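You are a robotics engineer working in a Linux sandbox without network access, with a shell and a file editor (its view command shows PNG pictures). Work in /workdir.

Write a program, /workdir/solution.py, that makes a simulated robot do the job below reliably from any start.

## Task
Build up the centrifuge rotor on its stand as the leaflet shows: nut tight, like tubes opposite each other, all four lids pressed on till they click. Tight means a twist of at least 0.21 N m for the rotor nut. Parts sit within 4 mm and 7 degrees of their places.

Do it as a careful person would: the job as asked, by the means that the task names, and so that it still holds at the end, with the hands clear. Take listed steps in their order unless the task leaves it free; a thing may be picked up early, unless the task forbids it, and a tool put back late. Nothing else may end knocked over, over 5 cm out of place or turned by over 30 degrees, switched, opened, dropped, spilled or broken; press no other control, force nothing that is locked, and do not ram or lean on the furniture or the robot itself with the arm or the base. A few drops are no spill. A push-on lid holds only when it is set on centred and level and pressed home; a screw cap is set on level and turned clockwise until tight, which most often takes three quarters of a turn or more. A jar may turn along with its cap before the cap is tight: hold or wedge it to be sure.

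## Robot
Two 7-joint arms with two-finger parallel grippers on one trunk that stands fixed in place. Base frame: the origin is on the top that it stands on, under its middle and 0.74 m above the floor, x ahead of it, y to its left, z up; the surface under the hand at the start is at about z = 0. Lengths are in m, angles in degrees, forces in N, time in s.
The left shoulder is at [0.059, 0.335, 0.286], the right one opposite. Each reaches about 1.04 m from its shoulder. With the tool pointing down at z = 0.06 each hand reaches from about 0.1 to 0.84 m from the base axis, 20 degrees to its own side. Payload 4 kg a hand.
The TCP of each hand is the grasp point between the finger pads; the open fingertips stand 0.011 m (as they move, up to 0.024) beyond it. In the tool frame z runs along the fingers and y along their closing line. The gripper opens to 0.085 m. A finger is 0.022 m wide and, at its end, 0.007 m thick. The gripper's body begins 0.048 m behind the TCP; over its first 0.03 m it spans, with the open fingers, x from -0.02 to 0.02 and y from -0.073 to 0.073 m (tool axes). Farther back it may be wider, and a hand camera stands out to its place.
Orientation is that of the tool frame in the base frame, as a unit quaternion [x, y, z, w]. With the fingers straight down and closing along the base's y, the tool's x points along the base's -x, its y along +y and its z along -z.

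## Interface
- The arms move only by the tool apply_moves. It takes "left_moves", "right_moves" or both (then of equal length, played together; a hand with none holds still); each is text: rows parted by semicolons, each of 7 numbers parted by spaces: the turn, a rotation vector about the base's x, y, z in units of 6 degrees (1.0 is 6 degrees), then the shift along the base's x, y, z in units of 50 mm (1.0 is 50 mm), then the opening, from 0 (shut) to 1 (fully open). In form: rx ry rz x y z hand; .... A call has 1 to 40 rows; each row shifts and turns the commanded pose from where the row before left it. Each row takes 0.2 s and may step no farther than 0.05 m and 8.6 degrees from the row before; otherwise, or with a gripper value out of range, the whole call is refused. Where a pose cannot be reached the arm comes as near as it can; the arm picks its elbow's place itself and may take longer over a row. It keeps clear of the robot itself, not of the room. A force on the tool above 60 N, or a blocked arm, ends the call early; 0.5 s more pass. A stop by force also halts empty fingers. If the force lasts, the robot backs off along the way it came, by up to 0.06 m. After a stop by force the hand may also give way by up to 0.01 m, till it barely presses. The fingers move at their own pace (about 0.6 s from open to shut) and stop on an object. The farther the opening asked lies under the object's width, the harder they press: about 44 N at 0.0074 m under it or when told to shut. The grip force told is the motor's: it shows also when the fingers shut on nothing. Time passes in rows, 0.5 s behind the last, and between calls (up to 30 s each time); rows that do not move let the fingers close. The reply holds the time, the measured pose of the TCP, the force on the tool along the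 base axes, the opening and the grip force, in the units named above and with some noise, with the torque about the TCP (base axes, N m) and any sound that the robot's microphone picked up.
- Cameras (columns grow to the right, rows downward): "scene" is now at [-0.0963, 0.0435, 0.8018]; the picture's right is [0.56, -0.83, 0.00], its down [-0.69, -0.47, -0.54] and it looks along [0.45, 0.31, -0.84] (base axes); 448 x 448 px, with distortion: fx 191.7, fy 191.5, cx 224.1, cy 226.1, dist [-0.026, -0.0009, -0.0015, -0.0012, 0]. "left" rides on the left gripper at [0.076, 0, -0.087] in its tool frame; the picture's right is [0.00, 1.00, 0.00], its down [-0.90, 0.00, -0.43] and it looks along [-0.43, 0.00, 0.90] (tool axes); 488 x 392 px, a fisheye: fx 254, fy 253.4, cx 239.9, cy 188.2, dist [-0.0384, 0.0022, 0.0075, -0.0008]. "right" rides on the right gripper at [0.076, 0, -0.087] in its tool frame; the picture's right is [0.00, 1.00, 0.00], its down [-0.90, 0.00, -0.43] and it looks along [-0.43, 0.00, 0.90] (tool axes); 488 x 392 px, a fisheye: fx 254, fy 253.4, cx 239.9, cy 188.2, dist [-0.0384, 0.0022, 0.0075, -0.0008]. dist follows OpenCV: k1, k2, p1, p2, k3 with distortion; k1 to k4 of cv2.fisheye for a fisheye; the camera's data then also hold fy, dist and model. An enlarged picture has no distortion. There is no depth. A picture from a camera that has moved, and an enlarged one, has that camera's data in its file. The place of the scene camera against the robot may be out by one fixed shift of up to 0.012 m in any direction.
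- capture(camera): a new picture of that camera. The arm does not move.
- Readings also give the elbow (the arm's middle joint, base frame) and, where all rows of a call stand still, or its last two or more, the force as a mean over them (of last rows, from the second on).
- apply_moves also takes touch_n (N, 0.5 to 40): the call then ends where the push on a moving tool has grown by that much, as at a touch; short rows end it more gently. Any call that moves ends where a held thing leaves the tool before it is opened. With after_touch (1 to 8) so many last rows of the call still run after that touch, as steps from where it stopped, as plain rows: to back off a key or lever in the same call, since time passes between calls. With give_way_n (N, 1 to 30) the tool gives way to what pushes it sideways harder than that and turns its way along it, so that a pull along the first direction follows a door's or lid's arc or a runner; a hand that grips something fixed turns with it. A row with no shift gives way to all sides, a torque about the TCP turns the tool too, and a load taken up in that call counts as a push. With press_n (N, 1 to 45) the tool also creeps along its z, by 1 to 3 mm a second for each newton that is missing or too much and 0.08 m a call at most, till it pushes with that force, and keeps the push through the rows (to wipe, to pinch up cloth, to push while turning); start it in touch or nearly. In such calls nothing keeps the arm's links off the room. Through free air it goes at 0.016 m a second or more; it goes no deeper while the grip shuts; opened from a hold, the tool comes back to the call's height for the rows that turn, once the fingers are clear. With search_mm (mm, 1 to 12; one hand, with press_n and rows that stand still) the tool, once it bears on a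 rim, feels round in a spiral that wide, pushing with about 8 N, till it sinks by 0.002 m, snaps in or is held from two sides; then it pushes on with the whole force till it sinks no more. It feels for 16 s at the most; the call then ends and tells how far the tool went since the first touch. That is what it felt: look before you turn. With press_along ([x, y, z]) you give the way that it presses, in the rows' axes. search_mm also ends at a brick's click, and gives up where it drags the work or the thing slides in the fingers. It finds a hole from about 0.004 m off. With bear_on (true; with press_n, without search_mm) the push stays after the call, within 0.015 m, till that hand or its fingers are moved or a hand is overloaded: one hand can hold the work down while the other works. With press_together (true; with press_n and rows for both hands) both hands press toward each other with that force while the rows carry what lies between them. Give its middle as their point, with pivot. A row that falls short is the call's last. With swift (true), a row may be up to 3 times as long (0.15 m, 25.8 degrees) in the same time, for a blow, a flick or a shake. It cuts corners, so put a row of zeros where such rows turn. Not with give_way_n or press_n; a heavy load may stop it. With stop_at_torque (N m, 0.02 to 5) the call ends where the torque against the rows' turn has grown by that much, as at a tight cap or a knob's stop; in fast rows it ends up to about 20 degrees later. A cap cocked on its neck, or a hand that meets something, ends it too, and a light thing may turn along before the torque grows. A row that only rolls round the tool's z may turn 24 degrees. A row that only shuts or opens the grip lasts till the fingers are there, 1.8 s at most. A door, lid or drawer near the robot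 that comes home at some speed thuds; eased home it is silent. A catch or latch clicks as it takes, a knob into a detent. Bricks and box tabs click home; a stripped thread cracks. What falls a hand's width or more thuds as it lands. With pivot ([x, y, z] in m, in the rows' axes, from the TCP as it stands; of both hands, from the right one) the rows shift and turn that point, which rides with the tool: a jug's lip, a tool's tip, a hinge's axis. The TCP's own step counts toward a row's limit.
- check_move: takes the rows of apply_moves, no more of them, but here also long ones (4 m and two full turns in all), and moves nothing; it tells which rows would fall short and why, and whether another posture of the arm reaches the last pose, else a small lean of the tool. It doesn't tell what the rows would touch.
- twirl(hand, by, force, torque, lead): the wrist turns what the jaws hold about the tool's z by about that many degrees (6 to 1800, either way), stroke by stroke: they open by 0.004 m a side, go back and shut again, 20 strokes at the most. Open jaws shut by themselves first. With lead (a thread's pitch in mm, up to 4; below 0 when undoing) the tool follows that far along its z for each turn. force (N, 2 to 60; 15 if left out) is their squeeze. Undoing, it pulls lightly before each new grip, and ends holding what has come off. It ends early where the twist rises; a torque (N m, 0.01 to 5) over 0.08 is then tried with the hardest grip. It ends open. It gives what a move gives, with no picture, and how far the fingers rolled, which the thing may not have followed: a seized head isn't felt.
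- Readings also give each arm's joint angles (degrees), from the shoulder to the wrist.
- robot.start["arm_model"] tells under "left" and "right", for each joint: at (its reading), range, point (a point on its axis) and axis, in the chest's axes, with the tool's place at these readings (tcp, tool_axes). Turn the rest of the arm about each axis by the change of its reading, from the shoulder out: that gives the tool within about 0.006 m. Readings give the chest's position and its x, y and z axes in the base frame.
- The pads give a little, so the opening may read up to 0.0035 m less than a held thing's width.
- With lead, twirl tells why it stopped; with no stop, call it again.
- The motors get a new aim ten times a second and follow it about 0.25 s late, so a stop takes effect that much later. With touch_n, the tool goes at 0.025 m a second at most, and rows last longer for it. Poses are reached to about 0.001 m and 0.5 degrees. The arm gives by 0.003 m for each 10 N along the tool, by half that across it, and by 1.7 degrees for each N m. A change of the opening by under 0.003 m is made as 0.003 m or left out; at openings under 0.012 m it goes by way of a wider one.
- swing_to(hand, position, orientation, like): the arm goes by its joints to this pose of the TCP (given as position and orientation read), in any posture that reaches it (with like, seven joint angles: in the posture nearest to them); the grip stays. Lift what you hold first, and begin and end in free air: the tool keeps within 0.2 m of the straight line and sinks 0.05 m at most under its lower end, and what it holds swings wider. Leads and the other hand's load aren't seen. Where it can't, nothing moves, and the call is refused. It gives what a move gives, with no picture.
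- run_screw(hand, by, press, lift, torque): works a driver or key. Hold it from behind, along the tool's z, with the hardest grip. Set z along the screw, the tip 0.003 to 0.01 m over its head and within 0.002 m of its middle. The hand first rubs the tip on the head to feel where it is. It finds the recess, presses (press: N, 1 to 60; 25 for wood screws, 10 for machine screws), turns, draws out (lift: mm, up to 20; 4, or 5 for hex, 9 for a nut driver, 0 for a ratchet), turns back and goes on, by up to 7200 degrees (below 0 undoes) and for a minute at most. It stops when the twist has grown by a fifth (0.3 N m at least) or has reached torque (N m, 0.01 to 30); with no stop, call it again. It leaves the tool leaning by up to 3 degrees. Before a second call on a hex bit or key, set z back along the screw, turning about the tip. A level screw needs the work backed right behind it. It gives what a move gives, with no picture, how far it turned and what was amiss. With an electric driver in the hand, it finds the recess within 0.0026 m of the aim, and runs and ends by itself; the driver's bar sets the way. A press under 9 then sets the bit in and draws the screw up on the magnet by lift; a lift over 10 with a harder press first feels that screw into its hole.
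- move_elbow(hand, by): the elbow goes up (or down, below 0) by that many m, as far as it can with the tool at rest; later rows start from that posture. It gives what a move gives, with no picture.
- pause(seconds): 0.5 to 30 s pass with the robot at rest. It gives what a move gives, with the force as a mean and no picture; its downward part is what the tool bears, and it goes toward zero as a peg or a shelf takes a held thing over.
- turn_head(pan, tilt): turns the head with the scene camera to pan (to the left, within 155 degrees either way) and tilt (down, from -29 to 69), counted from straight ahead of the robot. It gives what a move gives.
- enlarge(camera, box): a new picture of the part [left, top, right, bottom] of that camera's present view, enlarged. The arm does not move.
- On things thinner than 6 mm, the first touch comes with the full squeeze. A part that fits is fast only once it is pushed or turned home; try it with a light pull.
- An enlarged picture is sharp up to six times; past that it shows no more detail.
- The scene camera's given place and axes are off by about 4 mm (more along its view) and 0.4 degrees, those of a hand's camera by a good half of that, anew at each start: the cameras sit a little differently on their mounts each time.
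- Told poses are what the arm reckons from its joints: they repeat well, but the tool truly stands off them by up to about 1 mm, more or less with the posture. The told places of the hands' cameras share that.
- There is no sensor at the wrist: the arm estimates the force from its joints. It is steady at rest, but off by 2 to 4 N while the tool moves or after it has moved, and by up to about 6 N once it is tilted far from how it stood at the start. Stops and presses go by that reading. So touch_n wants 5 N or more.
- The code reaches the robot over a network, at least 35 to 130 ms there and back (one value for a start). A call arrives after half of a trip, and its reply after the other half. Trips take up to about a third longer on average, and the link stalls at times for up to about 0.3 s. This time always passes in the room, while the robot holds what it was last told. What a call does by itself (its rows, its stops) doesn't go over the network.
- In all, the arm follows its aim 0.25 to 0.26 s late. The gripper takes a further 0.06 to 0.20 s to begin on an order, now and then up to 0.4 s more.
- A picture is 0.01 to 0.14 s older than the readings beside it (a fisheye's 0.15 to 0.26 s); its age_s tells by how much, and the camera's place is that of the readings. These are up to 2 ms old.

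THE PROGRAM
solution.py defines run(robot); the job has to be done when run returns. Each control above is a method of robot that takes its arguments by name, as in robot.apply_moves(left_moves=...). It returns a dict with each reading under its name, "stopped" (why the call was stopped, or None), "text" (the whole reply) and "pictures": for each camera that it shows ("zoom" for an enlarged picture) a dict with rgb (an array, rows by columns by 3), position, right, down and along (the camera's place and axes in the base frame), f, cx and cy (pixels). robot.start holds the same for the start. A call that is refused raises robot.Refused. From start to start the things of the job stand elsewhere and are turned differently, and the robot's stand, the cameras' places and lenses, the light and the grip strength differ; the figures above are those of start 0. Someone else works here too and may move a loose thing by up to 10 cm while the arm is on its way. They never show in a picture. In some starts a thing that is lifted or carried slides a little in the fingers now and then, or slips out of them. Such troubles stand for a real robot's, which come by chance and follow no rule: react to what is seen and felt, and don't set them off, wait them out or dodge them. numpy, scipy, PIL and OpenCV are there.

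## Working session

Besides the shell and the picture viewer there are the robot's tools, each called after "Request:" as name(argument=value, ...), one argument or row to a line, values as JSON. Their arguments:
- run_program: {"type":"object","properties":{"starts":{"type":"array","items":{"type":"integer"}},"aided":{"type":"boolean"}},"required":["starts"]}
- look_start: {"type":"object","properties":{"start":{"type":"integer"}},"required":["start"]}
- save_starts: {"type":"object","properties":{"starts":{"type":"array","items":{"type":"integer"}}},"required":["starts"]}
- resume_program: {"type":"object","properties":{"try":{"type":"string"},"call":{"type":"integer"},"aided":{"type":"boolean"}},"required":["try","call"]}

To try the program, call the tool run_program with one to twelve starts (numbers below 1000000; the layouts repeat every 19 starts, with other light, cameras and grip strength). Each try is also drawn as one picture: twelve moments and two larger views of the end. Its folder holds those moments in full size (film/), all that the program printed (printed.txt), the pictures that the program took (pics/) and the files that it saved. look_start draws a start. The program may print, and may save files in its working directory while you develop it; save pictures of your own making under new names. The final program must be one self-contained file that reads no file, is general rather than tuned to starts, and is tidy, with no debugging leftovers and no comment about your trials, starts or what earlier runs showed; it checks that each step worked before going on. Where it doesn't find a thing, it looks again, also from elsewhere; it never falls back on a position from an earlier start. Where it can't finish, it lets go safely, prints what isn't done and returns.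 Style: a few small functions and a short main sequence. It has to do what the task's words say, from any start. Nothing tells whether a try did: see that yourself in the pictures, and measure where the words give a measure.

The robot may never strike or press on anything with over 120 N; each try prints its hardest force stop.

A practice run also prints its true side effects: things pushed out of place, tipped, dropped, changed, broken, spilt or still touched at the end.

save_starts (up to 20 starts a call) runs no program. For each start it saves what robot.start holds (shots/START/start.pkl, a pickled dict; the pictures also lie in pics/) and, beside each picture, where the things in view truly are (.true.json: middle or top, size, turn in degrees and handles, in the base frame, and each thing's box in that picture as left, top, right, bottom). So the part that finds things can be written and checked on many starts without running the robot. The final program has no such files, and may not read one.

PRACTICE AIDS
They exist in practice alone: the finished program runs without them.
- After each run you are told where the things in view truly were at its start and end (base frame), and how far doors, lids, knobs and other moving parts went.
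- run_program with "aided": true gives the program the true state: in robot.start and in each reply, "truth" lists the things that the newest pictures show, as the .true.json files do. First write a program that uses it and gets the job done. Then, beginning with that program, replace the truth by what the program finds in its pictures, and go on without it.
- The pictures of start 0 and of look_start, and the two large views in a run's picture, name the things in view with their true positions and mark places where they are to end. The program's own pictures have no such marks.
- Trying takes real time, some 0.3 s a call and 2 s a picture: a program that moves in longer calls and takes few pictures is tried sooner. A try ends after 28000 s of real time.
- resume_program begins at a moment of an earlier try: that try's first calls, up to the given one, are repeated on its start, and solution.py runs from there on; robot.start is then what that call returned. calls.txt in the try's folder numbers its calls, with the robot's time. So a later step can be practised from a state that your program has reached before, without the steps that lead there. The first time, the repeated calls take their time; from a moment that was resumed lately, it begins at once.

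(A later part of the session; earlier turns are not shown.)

```bash
cd /workdir; ls; wc -l src/*.py; cat build.sh; cat src/a_kin.py src/b_parts.py
```

```text
__pycache__
all.txt
build.sh
colstat.py
corr0.npy
dev.py
dev_hand.py
dev_log.py
dims.py
dims2.py
dims3.py
ed.py
exp2.py
exp_survey.py
explib.py
lay.py
meas.py
mock.py
mont.py
o1.txt
o2.txt
old_f_job.txt
pics
pm.py
runs
shots
show.py
solution.py
src
src_v1
start0
stock_014_start39.pkl
stock_014_start44.pkl
stock_018_start51.pkl
stock_018_start54.pkl
t10.py
t11.py
t12.py
t13.py
t14.py
t15.py
t16.py
t17.py
t18.py
t19.py
t2.py
t20.py
t3.py
t4.py
t5.py
t6.py
t7.py
t8.py
t9.py
t_det.py
tubeprof.py
x_drop.py
x_exam.py
x_slip.py
  143 src/a_kin.py
  120 src/b_parts.py
   82 src/c_pic.py
  193 src/d_find.py
  162 src/e_arm.py
  202 src/f_look.py
  403 src/g_job.py
 1305 total
#!/bin/bash
cd /workdir
if [ "$1" = final ]; then cat src/*.py > solution.py; else cat src/*.py dev_log.py $2 > solution.py; fi
python -m py_compile solution.py
import re

import cv2
import numpy as np
from scipy.optimize import least_squares
from scipy.spatial.transform import Rotation

UP = np.array([0.0, 0.0, 1.0])

# ---------------------------------------------------------------- geometry


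def unit(v):
    return v / np.maximum(np.linalg.norm(v, axis=-1, keepdims=True), 1e-12)


def wrap(angle, period=360):
    return (angle + period / 2) % period - period / 2


def heading(yaw):
    a = np.radians(yaw)
    return np.stack([np.cos(a), np.sin(a), 0 * a], -1)


def bearing(v):
    return np.degrees(np.arctan2(v[..., 1], v[..., 0]))


def flat(v):
    return np.linalg.norm(np.asarray(v)[..., :2], axis=-1)


def turn(axis, angle):
    """Rotation matrices about "y" or "z" by any array of angles in degrees."""
    a = np.radians(angle)
    c, s, o, i = np.cos(a), np.sin(a), 0 * a, 0 * a + 1
    m = [c, -s, o, s, c, o, o, o, i] if axis == "z" else [c, o, s, o, i, o, -s, o, c]
    return np.stack(m, -1).reshape(np.shape(a) + (3, 3))


def tool_axes(yaw, pitch):
    """Jaws level, camera on the side of yaw, fingers leaning that way by pitch."""
    return turn("z", yaw) @ turn("y", -pitch) @ np.diag([1.0, -1.0, -1.0])


def pose(position, axes=np.eye(3)):
    position, axes = np.asarray(position, float), np.asarray(axes, float)
    m = np.zeros(np.broadcast_shapes(position.shape[:-1], axes.shape[:-2]) + (4, 4))
    m[..., :3, :3], m[..., :3, 3], m[..., 3, 3] = axes, position, 1
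    return m


def nudge(v):
    """The pose made of a shift and a rotation vector in degrees."""
    return pose(v[..., :3], Rotation.from_rotvec(v[..., 3:], degrees=True).as_matrix())


def shifted(frame, by):
    return pose(frame[..., :3, 3] + by, frame[..., :3, :3])


def place(frame, points):
    return points @ np.swapaxes(frame[..., :3, :3], -1, -2) + frame[..., None, :3, 3]


def rotation_between(a, b):
    return Rotation.from_matrix(b[:3, :3] @ a[:3, :3].T).as_rotvec(degrees=True)


def between(start, end, count):
    """Poses along the straight way from start to end."""
    share = np.linspace(0, 1, count)[:, None]
    turned = Rotation.from_rotvec(share * rotation_between(start, end), degrees=True).as_matrix()
    return pose(start[:3, 3] + share * (end - start)[:3, 3], turned @ start[:3, :3])


def lean(frame):
    return np.degrees(np.arccos(np.clip(frame[..., 2, 2], -1, 1)))


# ---------------------------------------------------------------- the arm

UPPER_ARM, FOREARM, WRIST_TO_TCP = 0.4208, 0.3143, 0.3095
SHOULDER = {"left": np.array([0.06, 0.33, 0.2858]), "right": np.array([0.06, -0.33, 0.2858])}
JOINT_SIGN = {"left": np.array([-1, 1, 1, 1, 1, 1, 1]), "right": np.array([1, 1, -1, 1, -1, 1, -1])}
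JOINT_LOW = np.array([-170, -120, -170, 16, -165, -112, -168])
JOINT_HIGH = np.array([170, 120, 170, 141, 165, 112, 168])


def forward(side, joints):
    """Tool pose, elbow and wrist at these joint angles."""
    q = np.moveaxis(joints * JOINT_SIGN[side], -1, 0)
    upper = turn("z", q[0]) @ turn("y", q[1]) @ turn("z", q[2])
    fore = upper @ turn("y", q[3])
    axes = fore @ turn("z", q[4]) @ turn("y", q[5]) @ turn("z", q[6] + 180)
    elbow = SHOULDER[side] + UPPER_ARM * upper[..., 2]
    wrist = elbow + FOREARM * fore[..., 2]
    return pose(wrist + WRIST_TO_TCP * axes[..., 2], axes), elbow, wrist


def euler_zyz(m, sign=1):
    a = np.arctan2(sign * m[..., 1, 2], sign * m[..., 0, 2])
    b = sign * np.arccos(np.clip(m[..., 2, 2], -1, 1))
    c = np.arctan2(sign * m[..., 2, 1], -sign * m[..., 2, 0])
    return np.degrees([a, b, c])


def inverse(side, tool, swivel, flip):
    """Joint angles with the elbow swivelled from its highest place and the wrist bent either way."""
    reach = tool[..., :3, 3] - WRIST_TO_TCP * tool[..., :3, 2] - SHOULDER[side]
    d = np.linalg.norm(reach, axis=-1, keepdims=True)
    bend = np.arccos(np.clip((d**2 - UPPER_ARM**2 - FOREARM**2) / (2 * UPPER_ARM * FOREARM), -0.999, 0.999))
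    rise = np.arctan2(FOREARM * np.sin(bend), UPPER_ARM + FOREARM * np.cos(bend))
    ahead = reach / d
    across = unit(np.cross(UP, ahead))
    out = np.cos(np.radians(swivel)) * np.cross(ahead, across) + np.sin(np.radians(swivel)) * across
    z = np.cos(rise) * ahead + np.sin(rise) * out
    x = np.sin(rise) * ahead - np.cos(rise) * out
    upper = np.stack([x, np.cross(z, x), z], -1)
    elbow = np.degrees(bend[..., 0])
    wrist = np.swapaxes(upper @ turn("y", elbow), -1, -2) @ tool[..., :3, :3] @ turn("z", 180.0)
    shoulder = euler_zyz(upper, np.where(upper[..., 2, 0] < 0, 1, -1))
    return np.stack([*shoulder, elbow, *euler_zyz(wrist, flip)], -1) * JOINT_SIGN[side]


def postures(side, paths):
    """For each path of tool poses, the easiest joint angles along it and their cost (inf: none)."""
    options, costs = [], []
    for swivel in (0, -15, 15, -30, 30, -45, 45):
        for flip in (1, -1):
            q = inverse(side, paths, swivel, flip)
            room = np.minimum(q - JOINT_LOW, JOINT_HIGH - q)
            cost = (np.clip(1 - room / 20, 0, 1) ** 2).sum(-1) + (q[..., 4] / 120) ** 2
            cost += 2 * np.clip(1 - abs(q[..., 5]) / 25, 0, 1) + 0.3 * (q[..., 6] / 180) ** 2
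            cost = np.where(room.min(-1) < 0, np.inf, cost).max(-1) + (swivel / 45) ** 2
            travel = abs(np.diff(q, axis=-2)).max((-1, -2), initial=0)
            options.append(q)
            costs.append(np.where(travel > 60, np.inf, cost))
    best = np.argmin(costs, 0)
    index = np.arange(len(paths))
    return np.array(options)[best, index], np.array(costs)[best, index]

# ---------------------------------------------------------------- the parts


def circle(radius, height, count=72):
    """Points and tangents of a ring."""
    out = heading(np.arange(count) * 360 / count)
    return out * radius + UP * height, np.cross(UP, out)


def segment(start, end, count):
    return np.linspace(start, end, count + 2)[1:-1], np.tile(unit(end - start), (count, 1))


def joined(pieces):
    return [np.concatenate(arrays) for arrays in zip(*pieces)]


def outline(corners, height, fold):
    """Edges through corners (mm, anticlockwise), mirrored about x and repeated fold times round z."""
    half = np.c_[corners, np.full(len(corners), height)] / 1000
    ends = [(a, b) for line in (half, half[::-1] * [1, -1, 1]) for a, b in zip(line, line[1:])]
    points, tangents = joined(segment(a, b, 3 + int(flat(b - a) / 0.004)) for a, b in ends)
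    return joined((points @ axes.T, tangents @ axes.T) for axes in turn("z", np.arange(fold) * 360 / fold))


class Kind:
    """A sort of part, in mm from the middle of its foot: rings (radius, height) and straight edges.

    rim is the edge that tells it from above, grip the lowest height for the fingertips, and width its width there.
    """

    def __init__(self, name, count, colour, outside, inside=(), lines=None, fold=0, rim=None, grip=0, width=0):
        self.name, self.count, self.colour, self.lines, self.fold = name, count, colour, lines, fold
        self.outside, self.inside = np.array(outside) / 1000, np.reshape(inside, (-1, 2)) / 1000
        self.height, self.grip, self.width = self.outside[-1, 1], grip / 1000, width / 1000
        self.rim = circle(*np.array(rim) / 1000) if rim else lines
        self.ends = np.eye(4), pose(self.height * UP, turn("y", 180.0))
        self.radius = max(self.outside[:, 0].max(), flat(lines[0]).max() if lines else 0)

    def hull(self, margin=0.0):
        heights = np.linspace(-margin / 2, self.height + margin / 2, 3)
        return joined(circle(self.radius + margin, height, 24) for height in heights)[0]

    def resting(self, spot, tilt, yaw):
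        """The frame of such a part on the top, with its middle over spot and its axis tilted toward yaw."""
        axes = turn("z", yaw) @ turn("y", tilt)
        middle = (self.width * flat(axes[:, 2]) + self.height * abs(axes[2, 2])) / 2
        return pose(spot * [1, 1, 0] + middle * UP - self.height / 2 * axes[:, 2], axes)

    def hides(self, points, eye, wall, sign):
        ray = points[:, None] + unit(eye - points)[:, None] * np.geomspace(0.0005, 0.25, 44)[:, None]
        depth = sign * (np.interp(ray[..., 2], wall[:, 1], wall[:, 0]) - flat(ray))
        return ((depth > 1e-4) & (ray[..., 2] > 0) & (ray[..., 2] < self.height)).any(1)

    def edges(self, frame, eye):
        """Points and tangents, in the part's own frame, of the edges that show from the eye."""
        eye = place(np.linalg.inv(frame), eye[None])[0]
        outer = [circle(*ring) for ring in self.outside] + ([self.lines] if self.lines else [])
        for low, high in zip(self.outside, self.outside[1:]):
            if high[1] - low[1] > 0.008 and flat(eye) > 1.2 * low[0]:
                for side in heading(bearing(eye) + np.degrees(np.arccos(low[0] / flat(eye))) * np.array([-1, 1])):
                    ends = [side * radius + UP * height for radius, height in (low, high)]
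                    outer.append(segment(*ends, int((high[1] - low[1]) / 0.003)))
        mouth = abs(self.inside[:, 1] - self.height * (eye[2] > 0)) < 0.0015
        inner = [circle(*ring) for ring in self.inside if mouth.any()]
        shown = []
        for pieces, wall, sign in ((outer, self.outside, 1), (inner, self.inside, -1)):
            for points, tangents in pieces:
                seen = ~self.hides(points, eye, wall, sign)
                shown.append((points[seen], tangents[seen]))
        return joined(shown)


FORKS = outline([(17, 4), (48.9, 36.4), (86.9, 36.4), (86.9, 45.9), (51.9, 51.9)], 15.9, 4)
LUGS = outline([(34.2, 0), (34.2, 9.35), (25.5, 9.35)], 65.7, 2)
SLEEVE = [(21.5, 0.5), (21.55, 87.5), (21, 88)]

STAND = Kind("stand", 1, "white", [(110.5, 11.5), (17.15, 11.6), (17.15, 60.6), (8, 60.7), (8, 90), (5, 94),
                                   (5, 111), (4.04, 112)], rim=(110.5, 11.5))
RACK = Kind("rack", 1, "white", [(56, 40)], lines=outline([(56, 0), (56, 56)], 40, 4), fold=4)
YOKE = Kind("yoke", 1, "dark", [(19.85, 16), (19.85, 34)], [(8.46, 34)], FORKS, 4, grip=18, width=40)
NUT = Kind("nut", 1, 5, [(16, 1), (16, 17.6), (15.45, 18)], [(5.55, 1), (5.8, 18)],
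           rim=(16, 18), grip=2.5, width=32)
BUCKET = Kind("bucket", 4, 220, [(27, 1), (27.05, 71.5), (24.9, 72.5), (24.9, 79.3), (24.3, 80)],
              [(22.2, 4), (22.2, 78.7), (23.4, 80)], LUGS, 2, rim=(25, 79), grip=54, width=54)
NARROW_ADAPTER = Kind("narrow adapter", 2, 136, SLEEVE, [(8.56, 86), (10.6, 88)], rim=(21.5, 88), grip=66, width=43)
WIDE_ADAPTER = Kind("wide adapter", 2, 50, SLEEVE, [(15.07, 86), (17.1, 88)], rim=(21.5, 88), grip=66, width=43)
NARROW_TUBE = Kind("narrow tube", 2, 272, [(8, 22), (8, 103.2), (10.5, 103.3), (10.45, 113.7), (9.5, 115)],
                   rim=(10.5, 119), grip=92, width=21)
WIDE_TUBE = Kind("wide tube", 2, 24, [(14.5, 1), (14.5, 102.9), (16.9, 103), (16.9, 113.8), (16, 115)],
                 rim=(17, 116), grip=92, width=34)
LID = Kind("lid", 4, "white", [(28.1, 0), (28.1, 6.4), (28.05, 55.4), (28.05, 57.8), (26.05, 60)],
           [(25.2, 0), (25.2, 57)], rim=(28, 59), grip=30, width=56)
KINDS = [STAND, RACK, YOKE, NUT, BUCKET, NARROW_ADAPTER, WIDE_ADAPTER, NARROW_TUBE, WIDE_TUBE, LID]


class Part:
    def __init__(self, kind, frame, score=0.0):
        self.kind, self.frame, self.score = kind, frame, score

    @property
    def foot(self):
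        return self.frame[:3, 3]

    @property
    def middle(self):
        return self.at(self.kind.height / 2)

    @property
    def upright(self):
        return lean(self.frame) < 12

    def at(self, height):
        return self.foot + height * self.frame[:3, 2]

    def hides(self, points, eye):
        local = place(np.linalg.inv(self.frame), np.r_[points, [eye]])
        return self.kind.hides(local[:-1], local[-1], self.kind.outside, 1)
```

```bash
cd /workdir; cat src/c_pic.py src/d_find.py
```

```text
# ---------------------------------------------------------------- pictures


class Picture:
    def __init__(self, data, correction=np.eye(4)):
        self.data, self.rgb, self.screens = data, data["rgb"], []
        axes = np.stack([data["right"], data["down"], data["along"]], -1)
        self.told = pose(data["position"], Rotation.from_matrix(axes).as_matrix())
        self.camera = self.told @ correction

    @property
    def eye(self):
        return self.camera[:3, 3]

    def project(self, points):
        data, p = self.data, (points - self.eye) @ self.camera[:3, :3]
        xy = p[..., :2] / np.maximum(p[..., 2:], 1e-3)
        if data.get("model") == "fisheye":
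            angle = np.arctan(flat(xy))[..., None]
            xy = unit(xy) * angle * np.polyval([*data["dist"][3::-1], 1], angle**2)
        elif "dist" in data:
            k1, k2, p1, p2, k3 = data["dist"]
            r2 = np.minimum(flat(xy)[..., None] ** 2, 4)
            xy = xy * (np.polyval([k3, k2, k1, 1], r2) + 2 * (xy @ [p2, p1])[..., None]) + r2 * [p2, p1]
        return xy * [data["f"], data.get("fy", data["f"])] + [data["cx"], data["cy"]]

    def shows(self, pixels, margin=3):
        return ((pixels > margin) & (pixels < np.array(self.rgb.shape[1::-1]) - 1 - margin)).all(-1)

    def edges(self, kind, frame):
        """The edges of a part that neither it nor the parts in screens hide."""
        points, tangents = kind.edges(frame, self.eye)
        hidden = np.zeros(len(points), bool)
        for screen in self.screens:
            hidden |= screen.hides(place(frame, points), self.eye)
        keep = ~hidden | (hidden.mean() > 0.9)
        return points[keep], tangents[keep]

    def strength(self, gradients, frames, edges):
        """How clearly the edges of a part show at each of the frames, point by point."""
        pixels = self.project(place(frames, edges[0]))
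        along = self.project(place(frames, edges[0] + 1e-4 * edges[1])) - pixels
        return edge_strength(gradients, pixels, unit(along))

    def gradients(self, blur):
        smooth = cv2.GaussianBlur(np.sqrt(self.rgb.astype(np.float32) + 4) * 16, (0, 0), blur)
        return [cv2.Sobel(smooth, -1, *order, scale=blur / 8) for order in ((1, 0), (0, 1))]


def sample(image, pixels):
    grid = pixels.reshape(len(pixels), -1, 2).astype(np.float32)
    return cv2.remap(image, grid, None, cv2.INTER_LINEAR).reshape(pixels.shape[:-1] + image.shape[2:])


def edge_strength(gradients, pixels, directions):
    """How clearly an edge runs through each pixel in its direction, from 0 to 1."""
    gx, gy = (sample(g, pixels) for g in gradients)
    across = np.linalg.norm(gx * directions[..., 1:] - gy * directions[..., :1], axis=-1)
    along = np.linalg.norm(gx * directions[..., :1] + gy * directions[..., 1:], axis=-1)
    return across**2 / ((across + 2 * along + 4) * (across + along + 1))


def edge_matches(picture, gradients, frame, edges, reach):
    """The model's edge points, their normals, and the nearest picture edge on each with its weight."""
    points, tangents = edges
    pixels = picture.project(place(frame, points))
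    directions = unit(picture.project(place(frame, points + 1e-4 * tangents)) - pixels)
    normals = directions[:, ::-1] * [1, -1]
    steps = np.arange(-2 * reach, 2 * reach + 0.1, 0.5)
    strength = edge_strength(gradients, pixels[:, None] + steps[:, None] * normals[:, None], directions[:, None])
    before, middle, after = strength[:, :-2], strength[:, 1:-1], strength[:, 2:]
    merit = middle * (middle >= before) * (middle > after) * np.exp(-0.5 * (steps[1:-1] / reach) ** 2)
    best = np.arange(len(points)), merit.argmax(1)
    bow = np.minimum(before[best] - 2 * middle[best] + after[best], -1e-6)
    offset = steps[1:-1][best[1]] + np.clip(0.25 * (before[best] - after[best]) / bow, -0.25, 0.25)
    return points, normals, pixels + offset[:, None] * normals, merit[best] * picture.shows(pixels)


def misfit(picture, frame, matches):
    points, normals, found, _ = matches
    return ((picture.project(place(frame, points)) - found) * normals).sum(-1)



# ---------------------------------------------------------------- finding parts

CELL = 0.0025


def top_grey(rgb):
    """The colour that the pale top has in a picture."""
    pixels = rgb[::4, ::4].reshape(-1, 3).astype(float)
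    pixels, grey = pixels[(pixels.min(1) > 60) & (pixels.max(1) < 250)], np.ones(3)
    for tolerance in (0.35, 0.2, 0.1):
        tint = np.ptp(pixels / grey, axis=1) / (pixels / grey).max(1)
        grey = np.median(pixels[tint <= max(tolerance, np.percentile(tint, 10))], 0)
    return grey.astype(np.float32)


def likeness(image, colour):
    """How well each pixel of an image, scaled by the top's grey, fits a hue in degrees, "white" or "dark"."""
    hue, tint, light = cv2.split(cv2.cvtColor(image, cv2.COLOR_RGB2HSV))
    if colour in ("white", "dark"):
        shade = np.interp(light, *(([0.8, 1.15], [0, 1]) if colour == "white" else ([0.6, 0.85], [1, 0])))
        return shade * np.interp(tint, [0.2, 0.35], [1, 0])
    return np.interp(abs(wrap(hue - colour)), [9, 18], [1, 0]) * np.interp(tint, [0.1, 0.28], [0, 1])


def plan_grid(middle, reach):
    steps = np.arange(-reach, reach, CELL)
    return np.stack([*np.meshgrid(middle[0] + steps, middle[1] + steps), np.zeros((len(steps),) * 2)], -1)


def stencil(points, weights, size):
    image = np.zeros((2 * size + 1, 2 * size + 1), np.float32)
    cells = np.round(points[:, :2] / CELL).astype(int) + size
    np.add.at(image, (cells[:, 1], cells[:, 0]), weights / len(points))
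    return image


def rim_scores(picture, image, kind, grid, yaws):
    """For each yaw and each place of the grid, how well the kind's rim and colour show there."""
    points, tangents = kind.rim
    pixels = picture.project(grid + UP * points[0, 2])
    plan = sample(image, pixels)
    gx, gy = (cv2.Sobel(cv2.GaussianBlur(plan, (0, 0), 0.7), -1, *order, scale=1 / 8) for order in ((1, 0), (0, 1)))
    energy = (gx**2 + gy**2).sum(-1) + 0.04**2
    slant = ((gy**2 - gx**2).sum(-1) / energy, -2 * (gx * gy).sum(-1) / energy)
    colour = likeness(plan, kind.colour).astype(np.float32)
    size = int(flat(points).max() / CELL) + 2
    for axes in turn("z", yaws):
        spots, along = points @ axes.T, tangents @ axes.T
        weights = along[:, 0] ** 2 - along[:, 1] ** 2, 2 * along[:, 0] * along[:, 1]
        edge = sum(cv2.filter2D(field, -1, stencil(spots, w, size)) for field, w in zip(slant, weights))
        near, deep = (cv2.filter2D(colour, -1, stencil(spots + d * np.cross(UP, along), 1, size)) for d in (0.004, 0.008))
        yield cv2.GaussianBlur(np.maximum(edge, 0) ** 2 * np.minimum(near, deep), (0, 0), 0.6)


def detect(pictures, kinds, middle, reach):
    """Upright parts within reach of the middle, the clearest of each kind first."""
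    grid = plan_grid(middle, reach + 0.12)
    within = abs(grid - middle)[..., :2].max(-1) <= reach
    images, found = [picture.rgb / top_grey(picture.rgb) for picture in pictures], []
    for kind in kinds:
        yaws = np.arange(0.0, 90, 4.5) if kind.fold == 4 else np.zeros(1)
        best = second = 0
        for picture, image in zip(pictures, images):
            scores = np.array(list(rim_scores(picture, image, kind, grid, yaws))) * within
            best, second = np.maximum(best, scores), np.maximum(second, np.minimum(best, scores))
        scores = best if len(pictures) == 1 else (best + 2 * second) / 3
        for _ in range(kind.count + 2):
            peak = np.unravel_index(scores.argmax(), scores.shape)
            found.append(Part(kind, pose(grid[peak[1:]], turn("z", yaws[peak[0]])), scores[peak]))
            scores[:, flat(grid - grid[peak[1:]]) < kind.radius + 0.01] = 0
    return found


def changes(pictures, earlier, known, grid):
    """Places where something shows that is no known part and was not in the earlier pictures, the clearest first."""
    plans, spots = [], []
    for now, then in zip(pictures, earlier):
        new, old = (cv2.GaussianBlur(np.log(p.rgb.astype(np.float32) + 20), (0, 0), 0.8) for p in (now, then))
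        new -= np.median(new - old)
        beyond = np.maximum(new - cv2.dilate(old, None, iterations=3), cv2.erode(old, None, iterations=3) - new)
        contrast = cv2.morphologyEx(new, cv2.MORPH_GRADIENT, None, iterations=2)
        fresh = np.clip(np.minimum(beyond.max(-1) / 0.06, contrast.max(-1) / 0.1) - 0.8, 0, 1)
        for part in known:
            pixels = now.project(place(part.frame, part.kind.hull(0.006)))
            cv2.fillConvexPoly(fresh, cv2.convexHull(pixels.astype(np.int32)), 0)
        plans.append(cv2.GaussianBlur(sample(fresh, now.project(grid + 0.02 * UP)), (0, 0), 10))
    scores = np.sort(plans, 0)[-3:-1].mean(0)
    while scores.max() > 0.04 and len(spots) < 12:
        spots.append(grid[np.unravel_index(scores.argmax(), scores.shape)])
        scores[flat(grid - spots[-1]) < 0.06] = 0
    return spots


def pixel_size(picture, point):
    return np.linalg.norm(point - picture.eye) / picture.data["f"]


def search(pictures, kind, frame, pivot, slack):
    """The best of ever finer grids of poses round frame, up to slack along and about the pivot's axes."""
    local = np.linalg.inv(pivot) @ frame
    points = place(local, kind.edges(frame, pictures[0].eye)[0])
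    lever = np.r_[1, 1, 1, np.radians([np.linalg.norm(np.cross(axis, points), axis=1).mean() for axis in np.eye(3)])]
    finest = 1.5 * min(pixel_size(picture, frame[:3, 3]) for picture in pictures)
    best, span = np.zeros(6), slack * lever
    while span.max() > finest:
        step = next(s for s in finest * 1.15 ** np.arange(60) if np.prod(2 * np.round(span / s) + 1) < 3000)
        ranges = [np.arange(-n, n + 1) * step for n in np.round(span / step)]
        tries = best + np.stack(np.meshgrid(*ranges), -1).reshape(-1, 6) / lever
        frames, scores = pivot @ nudge(tries) @ local, 0
        for picture in pictures:
            points, tangents = picture.edges(kind, pivot @ nudge(best) @ local)
            every = len(points) * len(tries) // 500000 + 1
            gradients = picture.gradients(max(1.0, 0.6 * step / pixel_size(picture, frame[:3, 3])))
            scores = scores + picture.strength(gradients, frames, (points[::every], tangents[::every])).mean(1)
        best = tries[scores.argmax()]
        span = np.minimum(span, min(2.5 * step, 0.7 * span.max())) * (step > finest)
    return best


def fit(pictures, kind, frame, slack, pivot=None):
    """The part whose edges fit the pictures best, up to slack (mm, degrees) from frame in the pivot's axes."""
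    pivot = frame if pivot is None else pivot
    local, slack = np.linalg.inv(pivot) @ frame, np.array(slack) / [1000, 1000, 1000, 1, 1, 1]
    gradients = [picture.gradients(1.2) for picture in pictures]

    def placed(share):
        return pivot @ nudge(share * slack) @ local

    def errors(share, matches):
        return np.concatenate([2 * share] + [misfit(p, placed(share), m) * m[3] for p, m in zip(pictures, matches)])

    def refined(offset):
        share = offset / np.maximum(slack, 1e-9) * (slack > 0)
        edges = [picture.edges(kind, placed(share)) for picture in pictures]
        for reach in (3, 2, 1.5):
            matches = [edge_matches(p, g, placed(share), e, reach) for p, g, e in zip(pictures, gradients, edges)]
            share = least_squares(errors, share, loss="cauchy", f_scale=0.5, xtol=1e-3, args=[matches]).x
        return Part(kind, placed(share), np.mean([match[3].mean() for match in matches]))

    found = search(pictures, kind, frame, pivot, slack)
    sight = np.r_[unit(place(frame, kind.height * UP[None])[0] - pictures[0].eye) @ pivot[:3, :3], 0, 0, 0]
    depths = np.arange(-0.006, 0.007, 0.003) if slack[2] else [0]
    part = max(map(refined, [0 * found] + [found + depth * sight for depth in depths]), key=lambda part: part.score)
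    return turned_to_lugs(pictures, part) if kind is BUCKET and slack[5] else part


def turned_to_lugs(pictures, bucket):
    """The bucket turned to where its lugs show clearly, if they do."""
    frames, scores = bucket.frame @ pose(np.zeros(3), turn("z", np.arange(-90.0, 90, 0.5))), 0
    for picture in pictures:
        shown = np.array([~bucket.hides(points, picture.eye) for points in place(frames, LUGS[0])])
        scores = scores + (picture.strength(picture.gradients(1.2), frames, LUGS) * shown).sum(1) / (shown.sum(1) + 5)
    return Part(BUCKET, frames[scores.argmax()], bucket.score) if scores.max() > 0.25 * len(pictures) else bucket


def fit_fallen(pictures, kind, frame, slack):
    """Like fit, with the slack along the top and upward, and for tilting and turning about the part's middle."""
    return fit(pictures, kind, frame, slack, pose(Part(kind, frame).middle, turn("z", bearing(frame[:3, 1]) - 90)))


def has_colour(picture, grey, part):
    ring = place(part.frame, circle(0.4 * part.kind.width, part.kind.height - 0.005)[0])
    colours = sample(picture.rgb / grey, picture.project(ring)[None])
    if part.kind.colour == "white":
        colours *= 1.2 / (colours.max(-1, keepdims=True) + 0.01)
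    return likeness(colours, part.kind.colour).mean() > 0.4


def ways_to_rest(picture, kind, spot):
    """Standing, upside down, leaning or lying near the spot: how each fits a picture from above."""
    slack = 10 + 350 * kind.height
    for tilt in (0.0, 180.0):
        yield fit_fallen([picture], kind, kind.resting(spot, tilt, 0.0), [slack, slack, 0, 0, 0, 45 * bool(kind.fold)])
    for tilt in (30.0, 60.0, 90.0):
        for yaw in np.arange(0.0, 360, 45):
            yield fit_fallen([picture], kind, kind.resting(spot, tilt, yaw), [slack, slack, 0, 0, 0, 24])


def hollowness(pictures, part):
    """How much the end that should be open looks so, from -1 to 1; a lid's tells only when it faces the camera."""
    kind = part.kind
    end, least = (0.0, 0.5) if kind is LID else (kind.height, 0.1)
    disc = place(part.frame, joined(circle(share * kind.width, end, 24) for share in np.linspace(0.05, 0.42, 6))[0])
    facing = [p for p in pictures if unit(p.eye - disc[0]) @ unit(part.at(end) - part.middle) > least]
    spreads = [np.log(sample(cv2.blur(p.rgb, (3, 3)), p.project(disc)[None]).sum(-1) + 30.0).std() for p in facing]
    return min(np.mean(spreads) / 0.09 - 1, 1) if spreads and len(kind.inside) else 0


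def right_way_round(pictures, part):
    ways = [fit_fallen(pictures, part.kind, part.frame @ end, [2, 2, 2, 0, 2, 2]) for end in part.kind.ends]
    return max(ways, key=lambda way: way.score + 0.2 * hollowness(pictures, way))
```

```bash
cd /workdir; cat src/e_arm.py src/f_look.py
```

```text
# ---------------------------------------------------------------- the robot

OPEN = 0.085


class Trouble(Exception):
    """A step did not work out."""


class Arm:
    def __init__(self, robot, side):
        self.robot, self.side, self.reply = robot, side, robot.start
        self.opening, self.clicks = OPEN, 0
        self.wide = Picture(robot.start["pictures"][side])
        self.mount, self.correction = np.linalg.inv(self.tool) @ self.wide.told, np.eye(4)

    def read(self, name):
        return np.array(self.reply[f"{self.side}_{name}"])

    @property
    def tool(self):
        return pose(self.read("position"), Rotation.from_quat(self.read("orientation")).as_matrix())

    def call(self, control, **arguments):
        try:
            self.reply = {**self.reply, **getattr(self.robot, control)(**arguments)}
        except self.robot.Refused as refusal:
            raise Trouble(f"{control} was refused: {refusal}") from refusal
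        self.clicks += bool(re.search("heard:.*(snap|click)", self.reply["text"]))
        return self.reply

    def rows(self, rows, **options):
        text = ";".join(" ".join(f"{value:.5f}" for value in [*row, self.opening / OPEN]) for row in rows)
        return self.call("apply_moves", **{f"{self.side}_moves": text}, **options)["stopped"]

    def move(self, *goals, **options):
        """Goes straight from goal to goal and tells why it stopped, if it did."""
        rows = []
        for start, goal in zip([self.tool, *goals], goals):
            shift, twist = (goal - start)[:3, 3], rotation_between(start, goal)
            count = int(max(np.linalg.norm(shift) / 0.025, np.linalg.norm(twist) / 6)) + 1
            rows += [np.r_[twist / 6, shift / 0.05] / count] * count
        return self.rows(rows + [np.zeros(6)], **options)

    def arrive(self, goal):
        if np.linalg.norm((goal - self.tool)[:3, 3]) > 0.006 or np.linalg.norm(rotation_between(self.tool, goal)) > 3:
            raise Trouble(f"the hand fell short ({self.reply['stopped']})")

    def go(self, goal):
        self.move(goal)
        self.arrive(goal)

    def swing(self, goal, joints=None):
        joints = postures(self.side, goal[None, None])[0][0, 0] if joints is None else joints
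        orientation = Rotation.from_matrix(goal[:3, :3]).as_quat()
        self.call("swing_to", hand=self.side, position=goal[:3, 3].tolist(), orientation=orientation.tolist(),
                  like=joints.tolist())
        self.arrive(goal)

    def grip(self, opening):
        self.opening = float(np.clip(opening, 0, OPEN))
        self.rows([np.zeros(6)])

    def capture(self):
        self.wide = Picture(self.call("capture", camera=self.side)["pictures"][self.side], self.correction)
        return self.wide

    def close_up(self, kind, frame, margin=0.012):
        """An enlarged picture of a part that is expected at frame."""
        self.wide.camera = self.tool @ self.mount @ self.correction
        pixels, size = self.wide.project(place(frame, kind.hull(margin))), np.array(self.wide.rgb.shape[1::-1])
        side = np.clip(np.ptp(pixels, axis=0).max(), 82, 300)
        corner = np.clip((pixels.min(0) + pixels.max(0) - side) / 2, 0, size - side)
        box = [int(value) for value in (*corner, *corner + side)]
        return Picture(self.call("enlarge", camera=self.side, box=box)["pictures"]["zoom"], self.correction)


# ---------------------------------------------------------------- choosing poses

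TRAVEL_HEIGHT, LIFT, OVER_ROTOR, JAW_PLAY, ABOVE_LUGS = 0.31, 0.14, 0.17, 0.012, 0.013
YAWS, PITCHES = np.meshgrid(np.arange(0.0, 360, 10), np.arange(-20.0, 151, 5), indexing="ij")
MAST = Part(Kind("mast", 0, None, [(50, 800)]), pose([-0.01, 0, 0]))
PEDESTALS = [Part(Kind("pedestal", 0, None, [(45, 340)]), pose(shoulder * [1, 1, 0])) for shoulder in SHOULDER.values()]


def hand_spheres(opening):
    """Centres in the tool frame and radii of spheres that fill the gripper, its camera and the wrist."""
    h = opening * 500
    finger = [(6, h + 3, 16, 6), (6, h + 4, 4, 6), (5, h + 6, -8, 8), (4, h + 12, -19, 11), (0, h + 20, -30, 12),
              (8, h + 5, -34, 12), (0, h / 2 + 42, -52, 13), (0, 56, -74, 15), (0, 22, -68, 22)]
    spheres = [(a * x, b * y, z, r) for x, y, z, r in finger for a in (1, -1) for b in (1, -1)]
    spheres += [(0, 0, -105, 42), (0, 0, -145, 45), (0, 0, -195, 50), (0, 0, -250, 55), (76, 0, -102, 28)]
    spheres = np.unique(spheres, axis=0) / 1000
    return spheres[:, :3], spheres[:, 3]


def gaps(centres, radii, obstacles):
    """The least gap between any of each set of spheres and the obstacles."""
    least = np.full(len(centres), 1.0)
    for part in obstacles:
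        kind, local = part.kind, place(np.linalg.inv(part.frame), centres)
        square = kind.fold == 4
        out = abs(local[..., :2]).max(-1) - kind.lines[0][:, 0].max() if square else flat(local) - kind.radius
        solids = [(out, 0.012), (flat(local) - 0.017, kind.height)] if kind is STAND else [(out, kind.height)]
        for out, height in solids:
            over = abs(local[..., 2] - height / 2) - height / 2
            least = np.minimum(least, (np.hypot(np.maximum(out, 0), np.maximum(over, 0)) - radii).min(-1))
    return least


def path_costs(side, paths, opening, obstacles):
    """The first joint angles of each path of tool poses, and how awkward or tight the path is."""
    joints, costs = postures(side, paths)
    centres, radii = hand_spheres(opening)
    _, elbow, wrist = forward(side, joints[:, -1])
    forearm = np.linspace(wrist, (elbow + wrist) / 2, 3, axis=1)
    centres, radii = np.concatenate([place(paths[:, -1], centres), forearm], 1), np.r_[radii, [0.06] * 3]
    gap = gaps(centres, radii, [*obstacles, MAST, *PEDESTALS])
    blocked = (gap < 0.001) | ((centres[..., 2] - radii).min(1) < -0.001)
    return joints[:, 0], np.where(blocked, np.inf, costs + 6 * np.clip(1 - gap / 0.02, 0, 1) ** 2)


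def grips(kind):
    """Tool poses that hold a part, in its own frame, for each of YAWS and PITCHES."""
    axes = tool_axes(YAWS, PITCHES)
    height = kind.grip + 0.011 * (abs(axes[..., 2, 2]) + abs(axes[..., 2, 0]))
    height += ABOVE_LUGS * (kind is BUCKET) * (abs(wrap(YAWS, 180)) > 30)
    return pose(height[..., None] * UP - 0.0105 * axes[..., 2], axes)


def raised(tool, height):
    return shifted(tool, np.maximum(height - tool[..., 2:3, 3], 0) * UP)


def pick_paths(grasp):
    """The poses on the way to a grasp: at travel height, over the part, and round it."""
    hover = shifted(grasp, LIFT * UP)
    back = np.clip(TRAVEL_HEIGHT - hover[..., 2:3, 3], 0, 0.15) * hover[..., :3, 2]
    return np.stack([raised(shifted(hover, -back), TRAVEL_HEIGHT), hover, grasp], -3)


def seat_paths(seat, goal):
    """The poses on the way to a seat: at travel height, where the seat shows past the held part, over it, and home."""
    over = shifted(goal, (OVER_ROTOR - seat[2, 3]) * UP)
    back = np.interp(goal[..., 2:3, 0], [0.3, 0.9], [0.06, 0.14]) * unit(goal[..., :3, 0] * [1, 1, 0])
    look = shifted(over, -back)
    return np.stack([raised(look, TRAVEL_HEIGHT), look, over, goal], -3)


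def view_pose(side, point, yaw, slant=0.0):
    """An easy tool pose from which the point shows clear of the fingers, looking down and by slant toward yaw."""
    axes = tool_axes(YAWS, PITCHES).reshape(-1, 3, 3)
    sight = axes @ unit(np.array([-0.27, 0, 0.96]))
    tools = pose(point - 0.44 * sight - axes @ [0.076, 0, -0.087], axes)
    costs = path_costs(side, tools[:, None], OPEN, [])[1] + 100 * np.maximum(TRAVEL_HEIGHT - tools[:, 2, 3], 0)
    if slant:
        costs += (flat(sight - slant * heading(yaw)) / 0.12) ** 2
    else:
        costs += (flat(sight) / 0.3) ** 2 + (wrap(YAWS.ravel() - yaw) / 40) ** 2
    return tools[costs.argmin()]


# ---------------------------------------------------------------- looking over the bench

CLEAR_FIT, SLOT_RADIUS, REACH = 0.24, 0.078, 0.56
CAMERA_DOUBT = np.array([0.004, 0.004, 0.004, 0.3, 0.3, 0.3])
# For each kind: the height of its foot when it is home, and where it first meets the rotor.
HOME = {YOKE: (0.061, 0.112), NUT: (0.104, 0.112), BUCKET: (0.013, 0.075), LID: (0.0865, 0.093),
        NARROW_ADAPTER: (0.017, 0.093), WIDE_ADAPTER: (0.017, 0.093),
        NARROW_TUBE: (0.021, 0.105), WIDE_TUBE: (0.021, 0.105)}
TUBES = {NARROW_TUBE: NARROW_ADAPTER, WIDE_TUBE: WIDE_ADAPTER}


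class Bench:
    """What is known of the stand, the parts fitted to it, the loose parts round it and the one in the hand."""

    def __init__(self, arm):
        self.arm, self.stand, self.fitted, self.loose = arm, None, {}, []
        self.taken, self.held, self.aim = None, None, None
        self.middle = SHOULDER[arm.side] * [1, 0.8, 0] + [0.47, 0, 0]
        self.first_views, self.places, self.grey = [], [], None
        self.random = np.random.default_rng(0)

    def obstacles(self, *but):
        return [part for part in [self.stand, *self.loose, *self.fitted.values()] if part not in but]

    def forget(self, part):
        self.loose = [other for other in self.loose if other is not part]

    def beneath(self, slot):
        return [self.stand] + [part for (kind, at), part in self.fitted.items() if at == slot or kind is YOKE]

    def missing(self):
        known = [part.kind for part in self.obstacles() if part]
        return [kind for kind in KINDS if known.count(kind) < kind.count and kind is not RACK]

    def seat(self, kind, slot):
        """Where the foot of a part belongs."""
        frame = self.fitted.get((YOKE, None), self.stand).frame
        if slot is not None:
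            frame = frame @ pose(SLOT_RADIUS * heading(90.0 * slot), turn("z", 90.0 * slot + 90))
        return shifted(frame, (HOME[kind][0] - frame[2, 3]) * UP)


def close_up(bench, part, margin=0.012):
    """An enlarged picture of the part, with the parts that may hide some of it."""
    picture = bench.arm.close_up(part.kind, part.frame, margin)
    carried = [Part(bench.taken.kind, bench.arm.tool @ bench.held)] if bench.taken else []
    near = [other for other in bench.obstacles(part, bench.stand) if flat(other.foot - part.foot) < 0.09]
    picture.screens = near + carried
    return picture


def measure(bench, part, slack):
    """The part fitted anew to a close-up, or None where it does not show."""
    seen = fit([close_up(bench, part)], part.kind, part.frame, slack, None if part.upright else pose(part.middle))
    return seen if seen.score > CLEAR_FIT else None


def follow_stand(bench, found, pictures):
    """Takes over where the stand is now, with all that is fitted to it."""
    stand, yoke = next((part for part in found if part.kind is STAND), None), bench.fitted.get((YOKE, None))
    if not stand or stand.score < 0.2 or (yoke and flat(stand.foot - bench.stand.foot) < 0.006):
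        return
    if yoke:
        nearest = min(pictures, key=lambda picture: flat(picture.eye - stand.foot))
        seen = fit([nearest], YOKE, shifted(yoke.frame, stand.foot - bench.stand.foot), [4, 4, 0, 0, 0, 45])
        change = seen.frame @ np.linalg.inv(yoke.frame)
        for part in bench.fitted.values():
            part.frame = change @ part.frame
    bench.stand = stand


def view(arm, point, yaw, slant=0.0):
    arm.swing(view_pose(arm.side, point, yaw, slant))
    arm.call("pause", seconds=0.5)


def take_stock(bench, pictures):
    found = [part for part in detect(pictures, KINDS, bench.middle, REACH) if part.score > 0.2]
    follow_stand(bench, found, pictures)
    bench.loose = []
    for kind in KINDS[1:] if bench.stand else []:
        wanted = kind.count - sum(part.kind is kind for part in bench.fitted.values())
        parts = [part for part in found if part.kind is kind and flat(part.foot - bench.stand.foot) > STAND.radius]
        bench.loose += parts[:wanted]


def examine(bench, spot):
    """Looks from above and from three sides for a missing part near the spot, however it rests; gives it or None."""
    def likely(parts):
        known = bench.obstacles(bench.stand)
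        parts = [part for part in parts if has_colour(pictures[0], bench.grey, part) and part.middle[2] > 0.004]
        parts = [part for part in parts if part.kind in TUBES or gaps(part.middle[None, None], 0, known)[0] > 0.005]
        return sorted(parts, key=lambda part: 0.06 * (part.kind is LID) - part.score)

    view(bench.arm, spot, 0.0)
    pictures = [close_up(bench, Part(STAND, pose(spot)), 0.0)]
    guesses = [part for kind in bench.missing() for part in likely(ways_to_rest(pictures[0], kind, spot))[:4]]
    for yaw in (0.0, 120.0, 240.0) if guesses else ():
        view(bench.arm, spot, yaw, 0.45)
        pictures.append(close_up(bench, Part(STAND, pose(spot)), 0.0))
    for part in likely(fit_fallen(pictures, part.kind, part.frame, [6, 6, 14, 0, 16, 10]) for part in guesses)[:1]:
        seen = right_way_round(pictures, part)
        if seen.score > CLEAR_FIT + 0.06 * (seen.kind is LID):
            return seen


def find_strays(bench, pictures, known):
    """Keeps the known parts that still stand where they stood, and examines what is new till none is missing."""
    def stays(part, others):
        return any(other.kind is part.kind and flat(other.middle - part.middle) < 0.008 for other in others)

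    moved = [part for part in bench.loose if not stays(part, known)]
    bench.loose = [part for part in known if stays(part, bench.loose)] + [part for part in moved if part.kind is RACK]
    tried, grid = [], plan_grid(bench.middle, REACH)
    while bench.missing() and len(tried) < 8:
        spots = [part.foot for part in moved if part.kind in bench.missing() and part.score > 0.5]
        spots += changes(pictures, bench.first_views, bench.obstacles(bench.stand), grid)
        spots = [spot for spot in spots if all(flat(spot - other) > 0.025 for other in tried)]
        if not spots:
            return
        tried.append(spots[0])
        bench.loose += filter(None, [examine(bench, spots[0])])


def survey(bench):
    """Looks over the top in front of the arm, and again from other sides while parts are missing."""
    arm, pictures = bench.arm, []
    outward = np.sign(SHOULDER[arm.side][1])
    spots = [(x, y) for y, order in ((-0.18, 1), (0.12, -1)) for x in (0.14, 0.36, 0.58, 0.8)[::order]]
    arm.grip(OPEN)
    for yaw, offset in ((0, 0), (70, 0.08), (-70, -0.08)):
        for x, y in spots:
            view(arm, SHOULDER[arm.side] * [1, 1, 0] + [x + offset, y * outward, 0], yaw)
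            pictures.append(arm.capture())
        known = bench.loose
        take_stock(bench, pictures)
        if bench.first_views:
            find_strays(bench, pictures, known)
        if not bench.stand or not bench.missing():
            break
    return pictures


def calibrate(arm, part):
    """Finds how the hand camera truly sits, from one part seen at two heights and from opposite sides."""
    kind, views = part.kind, []
    for yaw in bearing(part.foot - SHOULDER[arm.side]) + np.array([-90.0, 90]):
        for back, height in ((0.12, 0.32), (0, 0.19), (0, 0.32)):
            goal = pose(part.foot - back * heading(yaw) + height * UP, tool_axes(yaw, 0.0))
            arm.swing(goal) if back else arm.go(goal)
            arm.call("pause", seconds=0.5)
            picture = arm.close_up(kind, part.frame, 0.018)
            seen = fit([picture], kind, part.frame, [14, 14, 6, 0, 0, 0])
            if seen.score < CLEAR_FIT:
                withdraw(arm)
                raise Trouble(f"the {kind.name} is not where it was")
            edges = kind.edges(seen.frame, picture.eye)
            views.append((picture, edge_matches(picture, picture.gradients(1.2), seen.frame, edges, 1.5)))

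    def errors(guess):
        frame, misfits = shifted(part.frame, np.r_[guess[6:], 0] / 1000), []
        for picture, matches in views:
            picture.camera = picture.told @ nudge(guess[:6] * CAMERA_DOUBT)
            misfits.append(misfit(picture, frame, matches) * matches[3] * pixel_size(picture, part.foot) / 0.001)
        return np.concatenate([guess[:6], *misfits])

    result = least_squares(errors, least_squares(errors, np.zeros(8)).x, loss="soft_l1", f_scale=0.5)
    if np.median(abs(result.fun)) > 0.2:
        raise Trouble("the views of one part do not agree")
    arm.correction = nudge(result.x[:6] * CAMERA_DOUBT)


def withdraw(arm):
    """Lifts the hand straight out of the parts, then up and back to travel height."""
    path = pick_paths(arm.tool)
    if arm.tool[2, 3] < TRAVEL_HEIGHT - 0.01:
        arm.move(path[1] if path[1, 2, 3] < TRAVEL_HEIGHT else raised(arm.tool, TRAVEL_HEIGHT))
    if arm.tool[2, 3] < TRAVEL_HEIGHT - 0.01:
        arm.move(path[0])


def find_bench(arm, idle):
    """Parks the idle arm and finds the parts before the other; None where the stand is not there."""
    idle.swing(pose(SHOULDER[idle.side] * [1, 1.3, 0] + [0.3, 0, 0.45], tool_axes(0.0, 0.0)))
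    withdraw(arm)
    bench = Bench(arm)
    for attempt in range(3):
        pictures = survey(bench)
        marks = [part for part in bench.loose if part.kind in (BUCKET, WIDE_ADAPTER, NARROW_ADAPTER)]
        if len(marks) <= attempt:
            return None
        try:
            calibrate(arm, sorted(marks, key=lambda part: abs(flat(part.foot - SHOULDER[arm.side]) - 0.44))[attempt])
            take_stock(bench, [Picture(picture.data, arm.correction) for picture in pictures])
            break
        except Trouble as trouble:
            print(f"Camera check: {trouble}")
    bench.first_views, bench.places = pictures, [part.foot for part in bench.loose if part.kind not in (RACK, *TUBES)]
    bench.grey = np.median([top_grey(picture.rgb) for picture in pictures], 0)
    return bench
```

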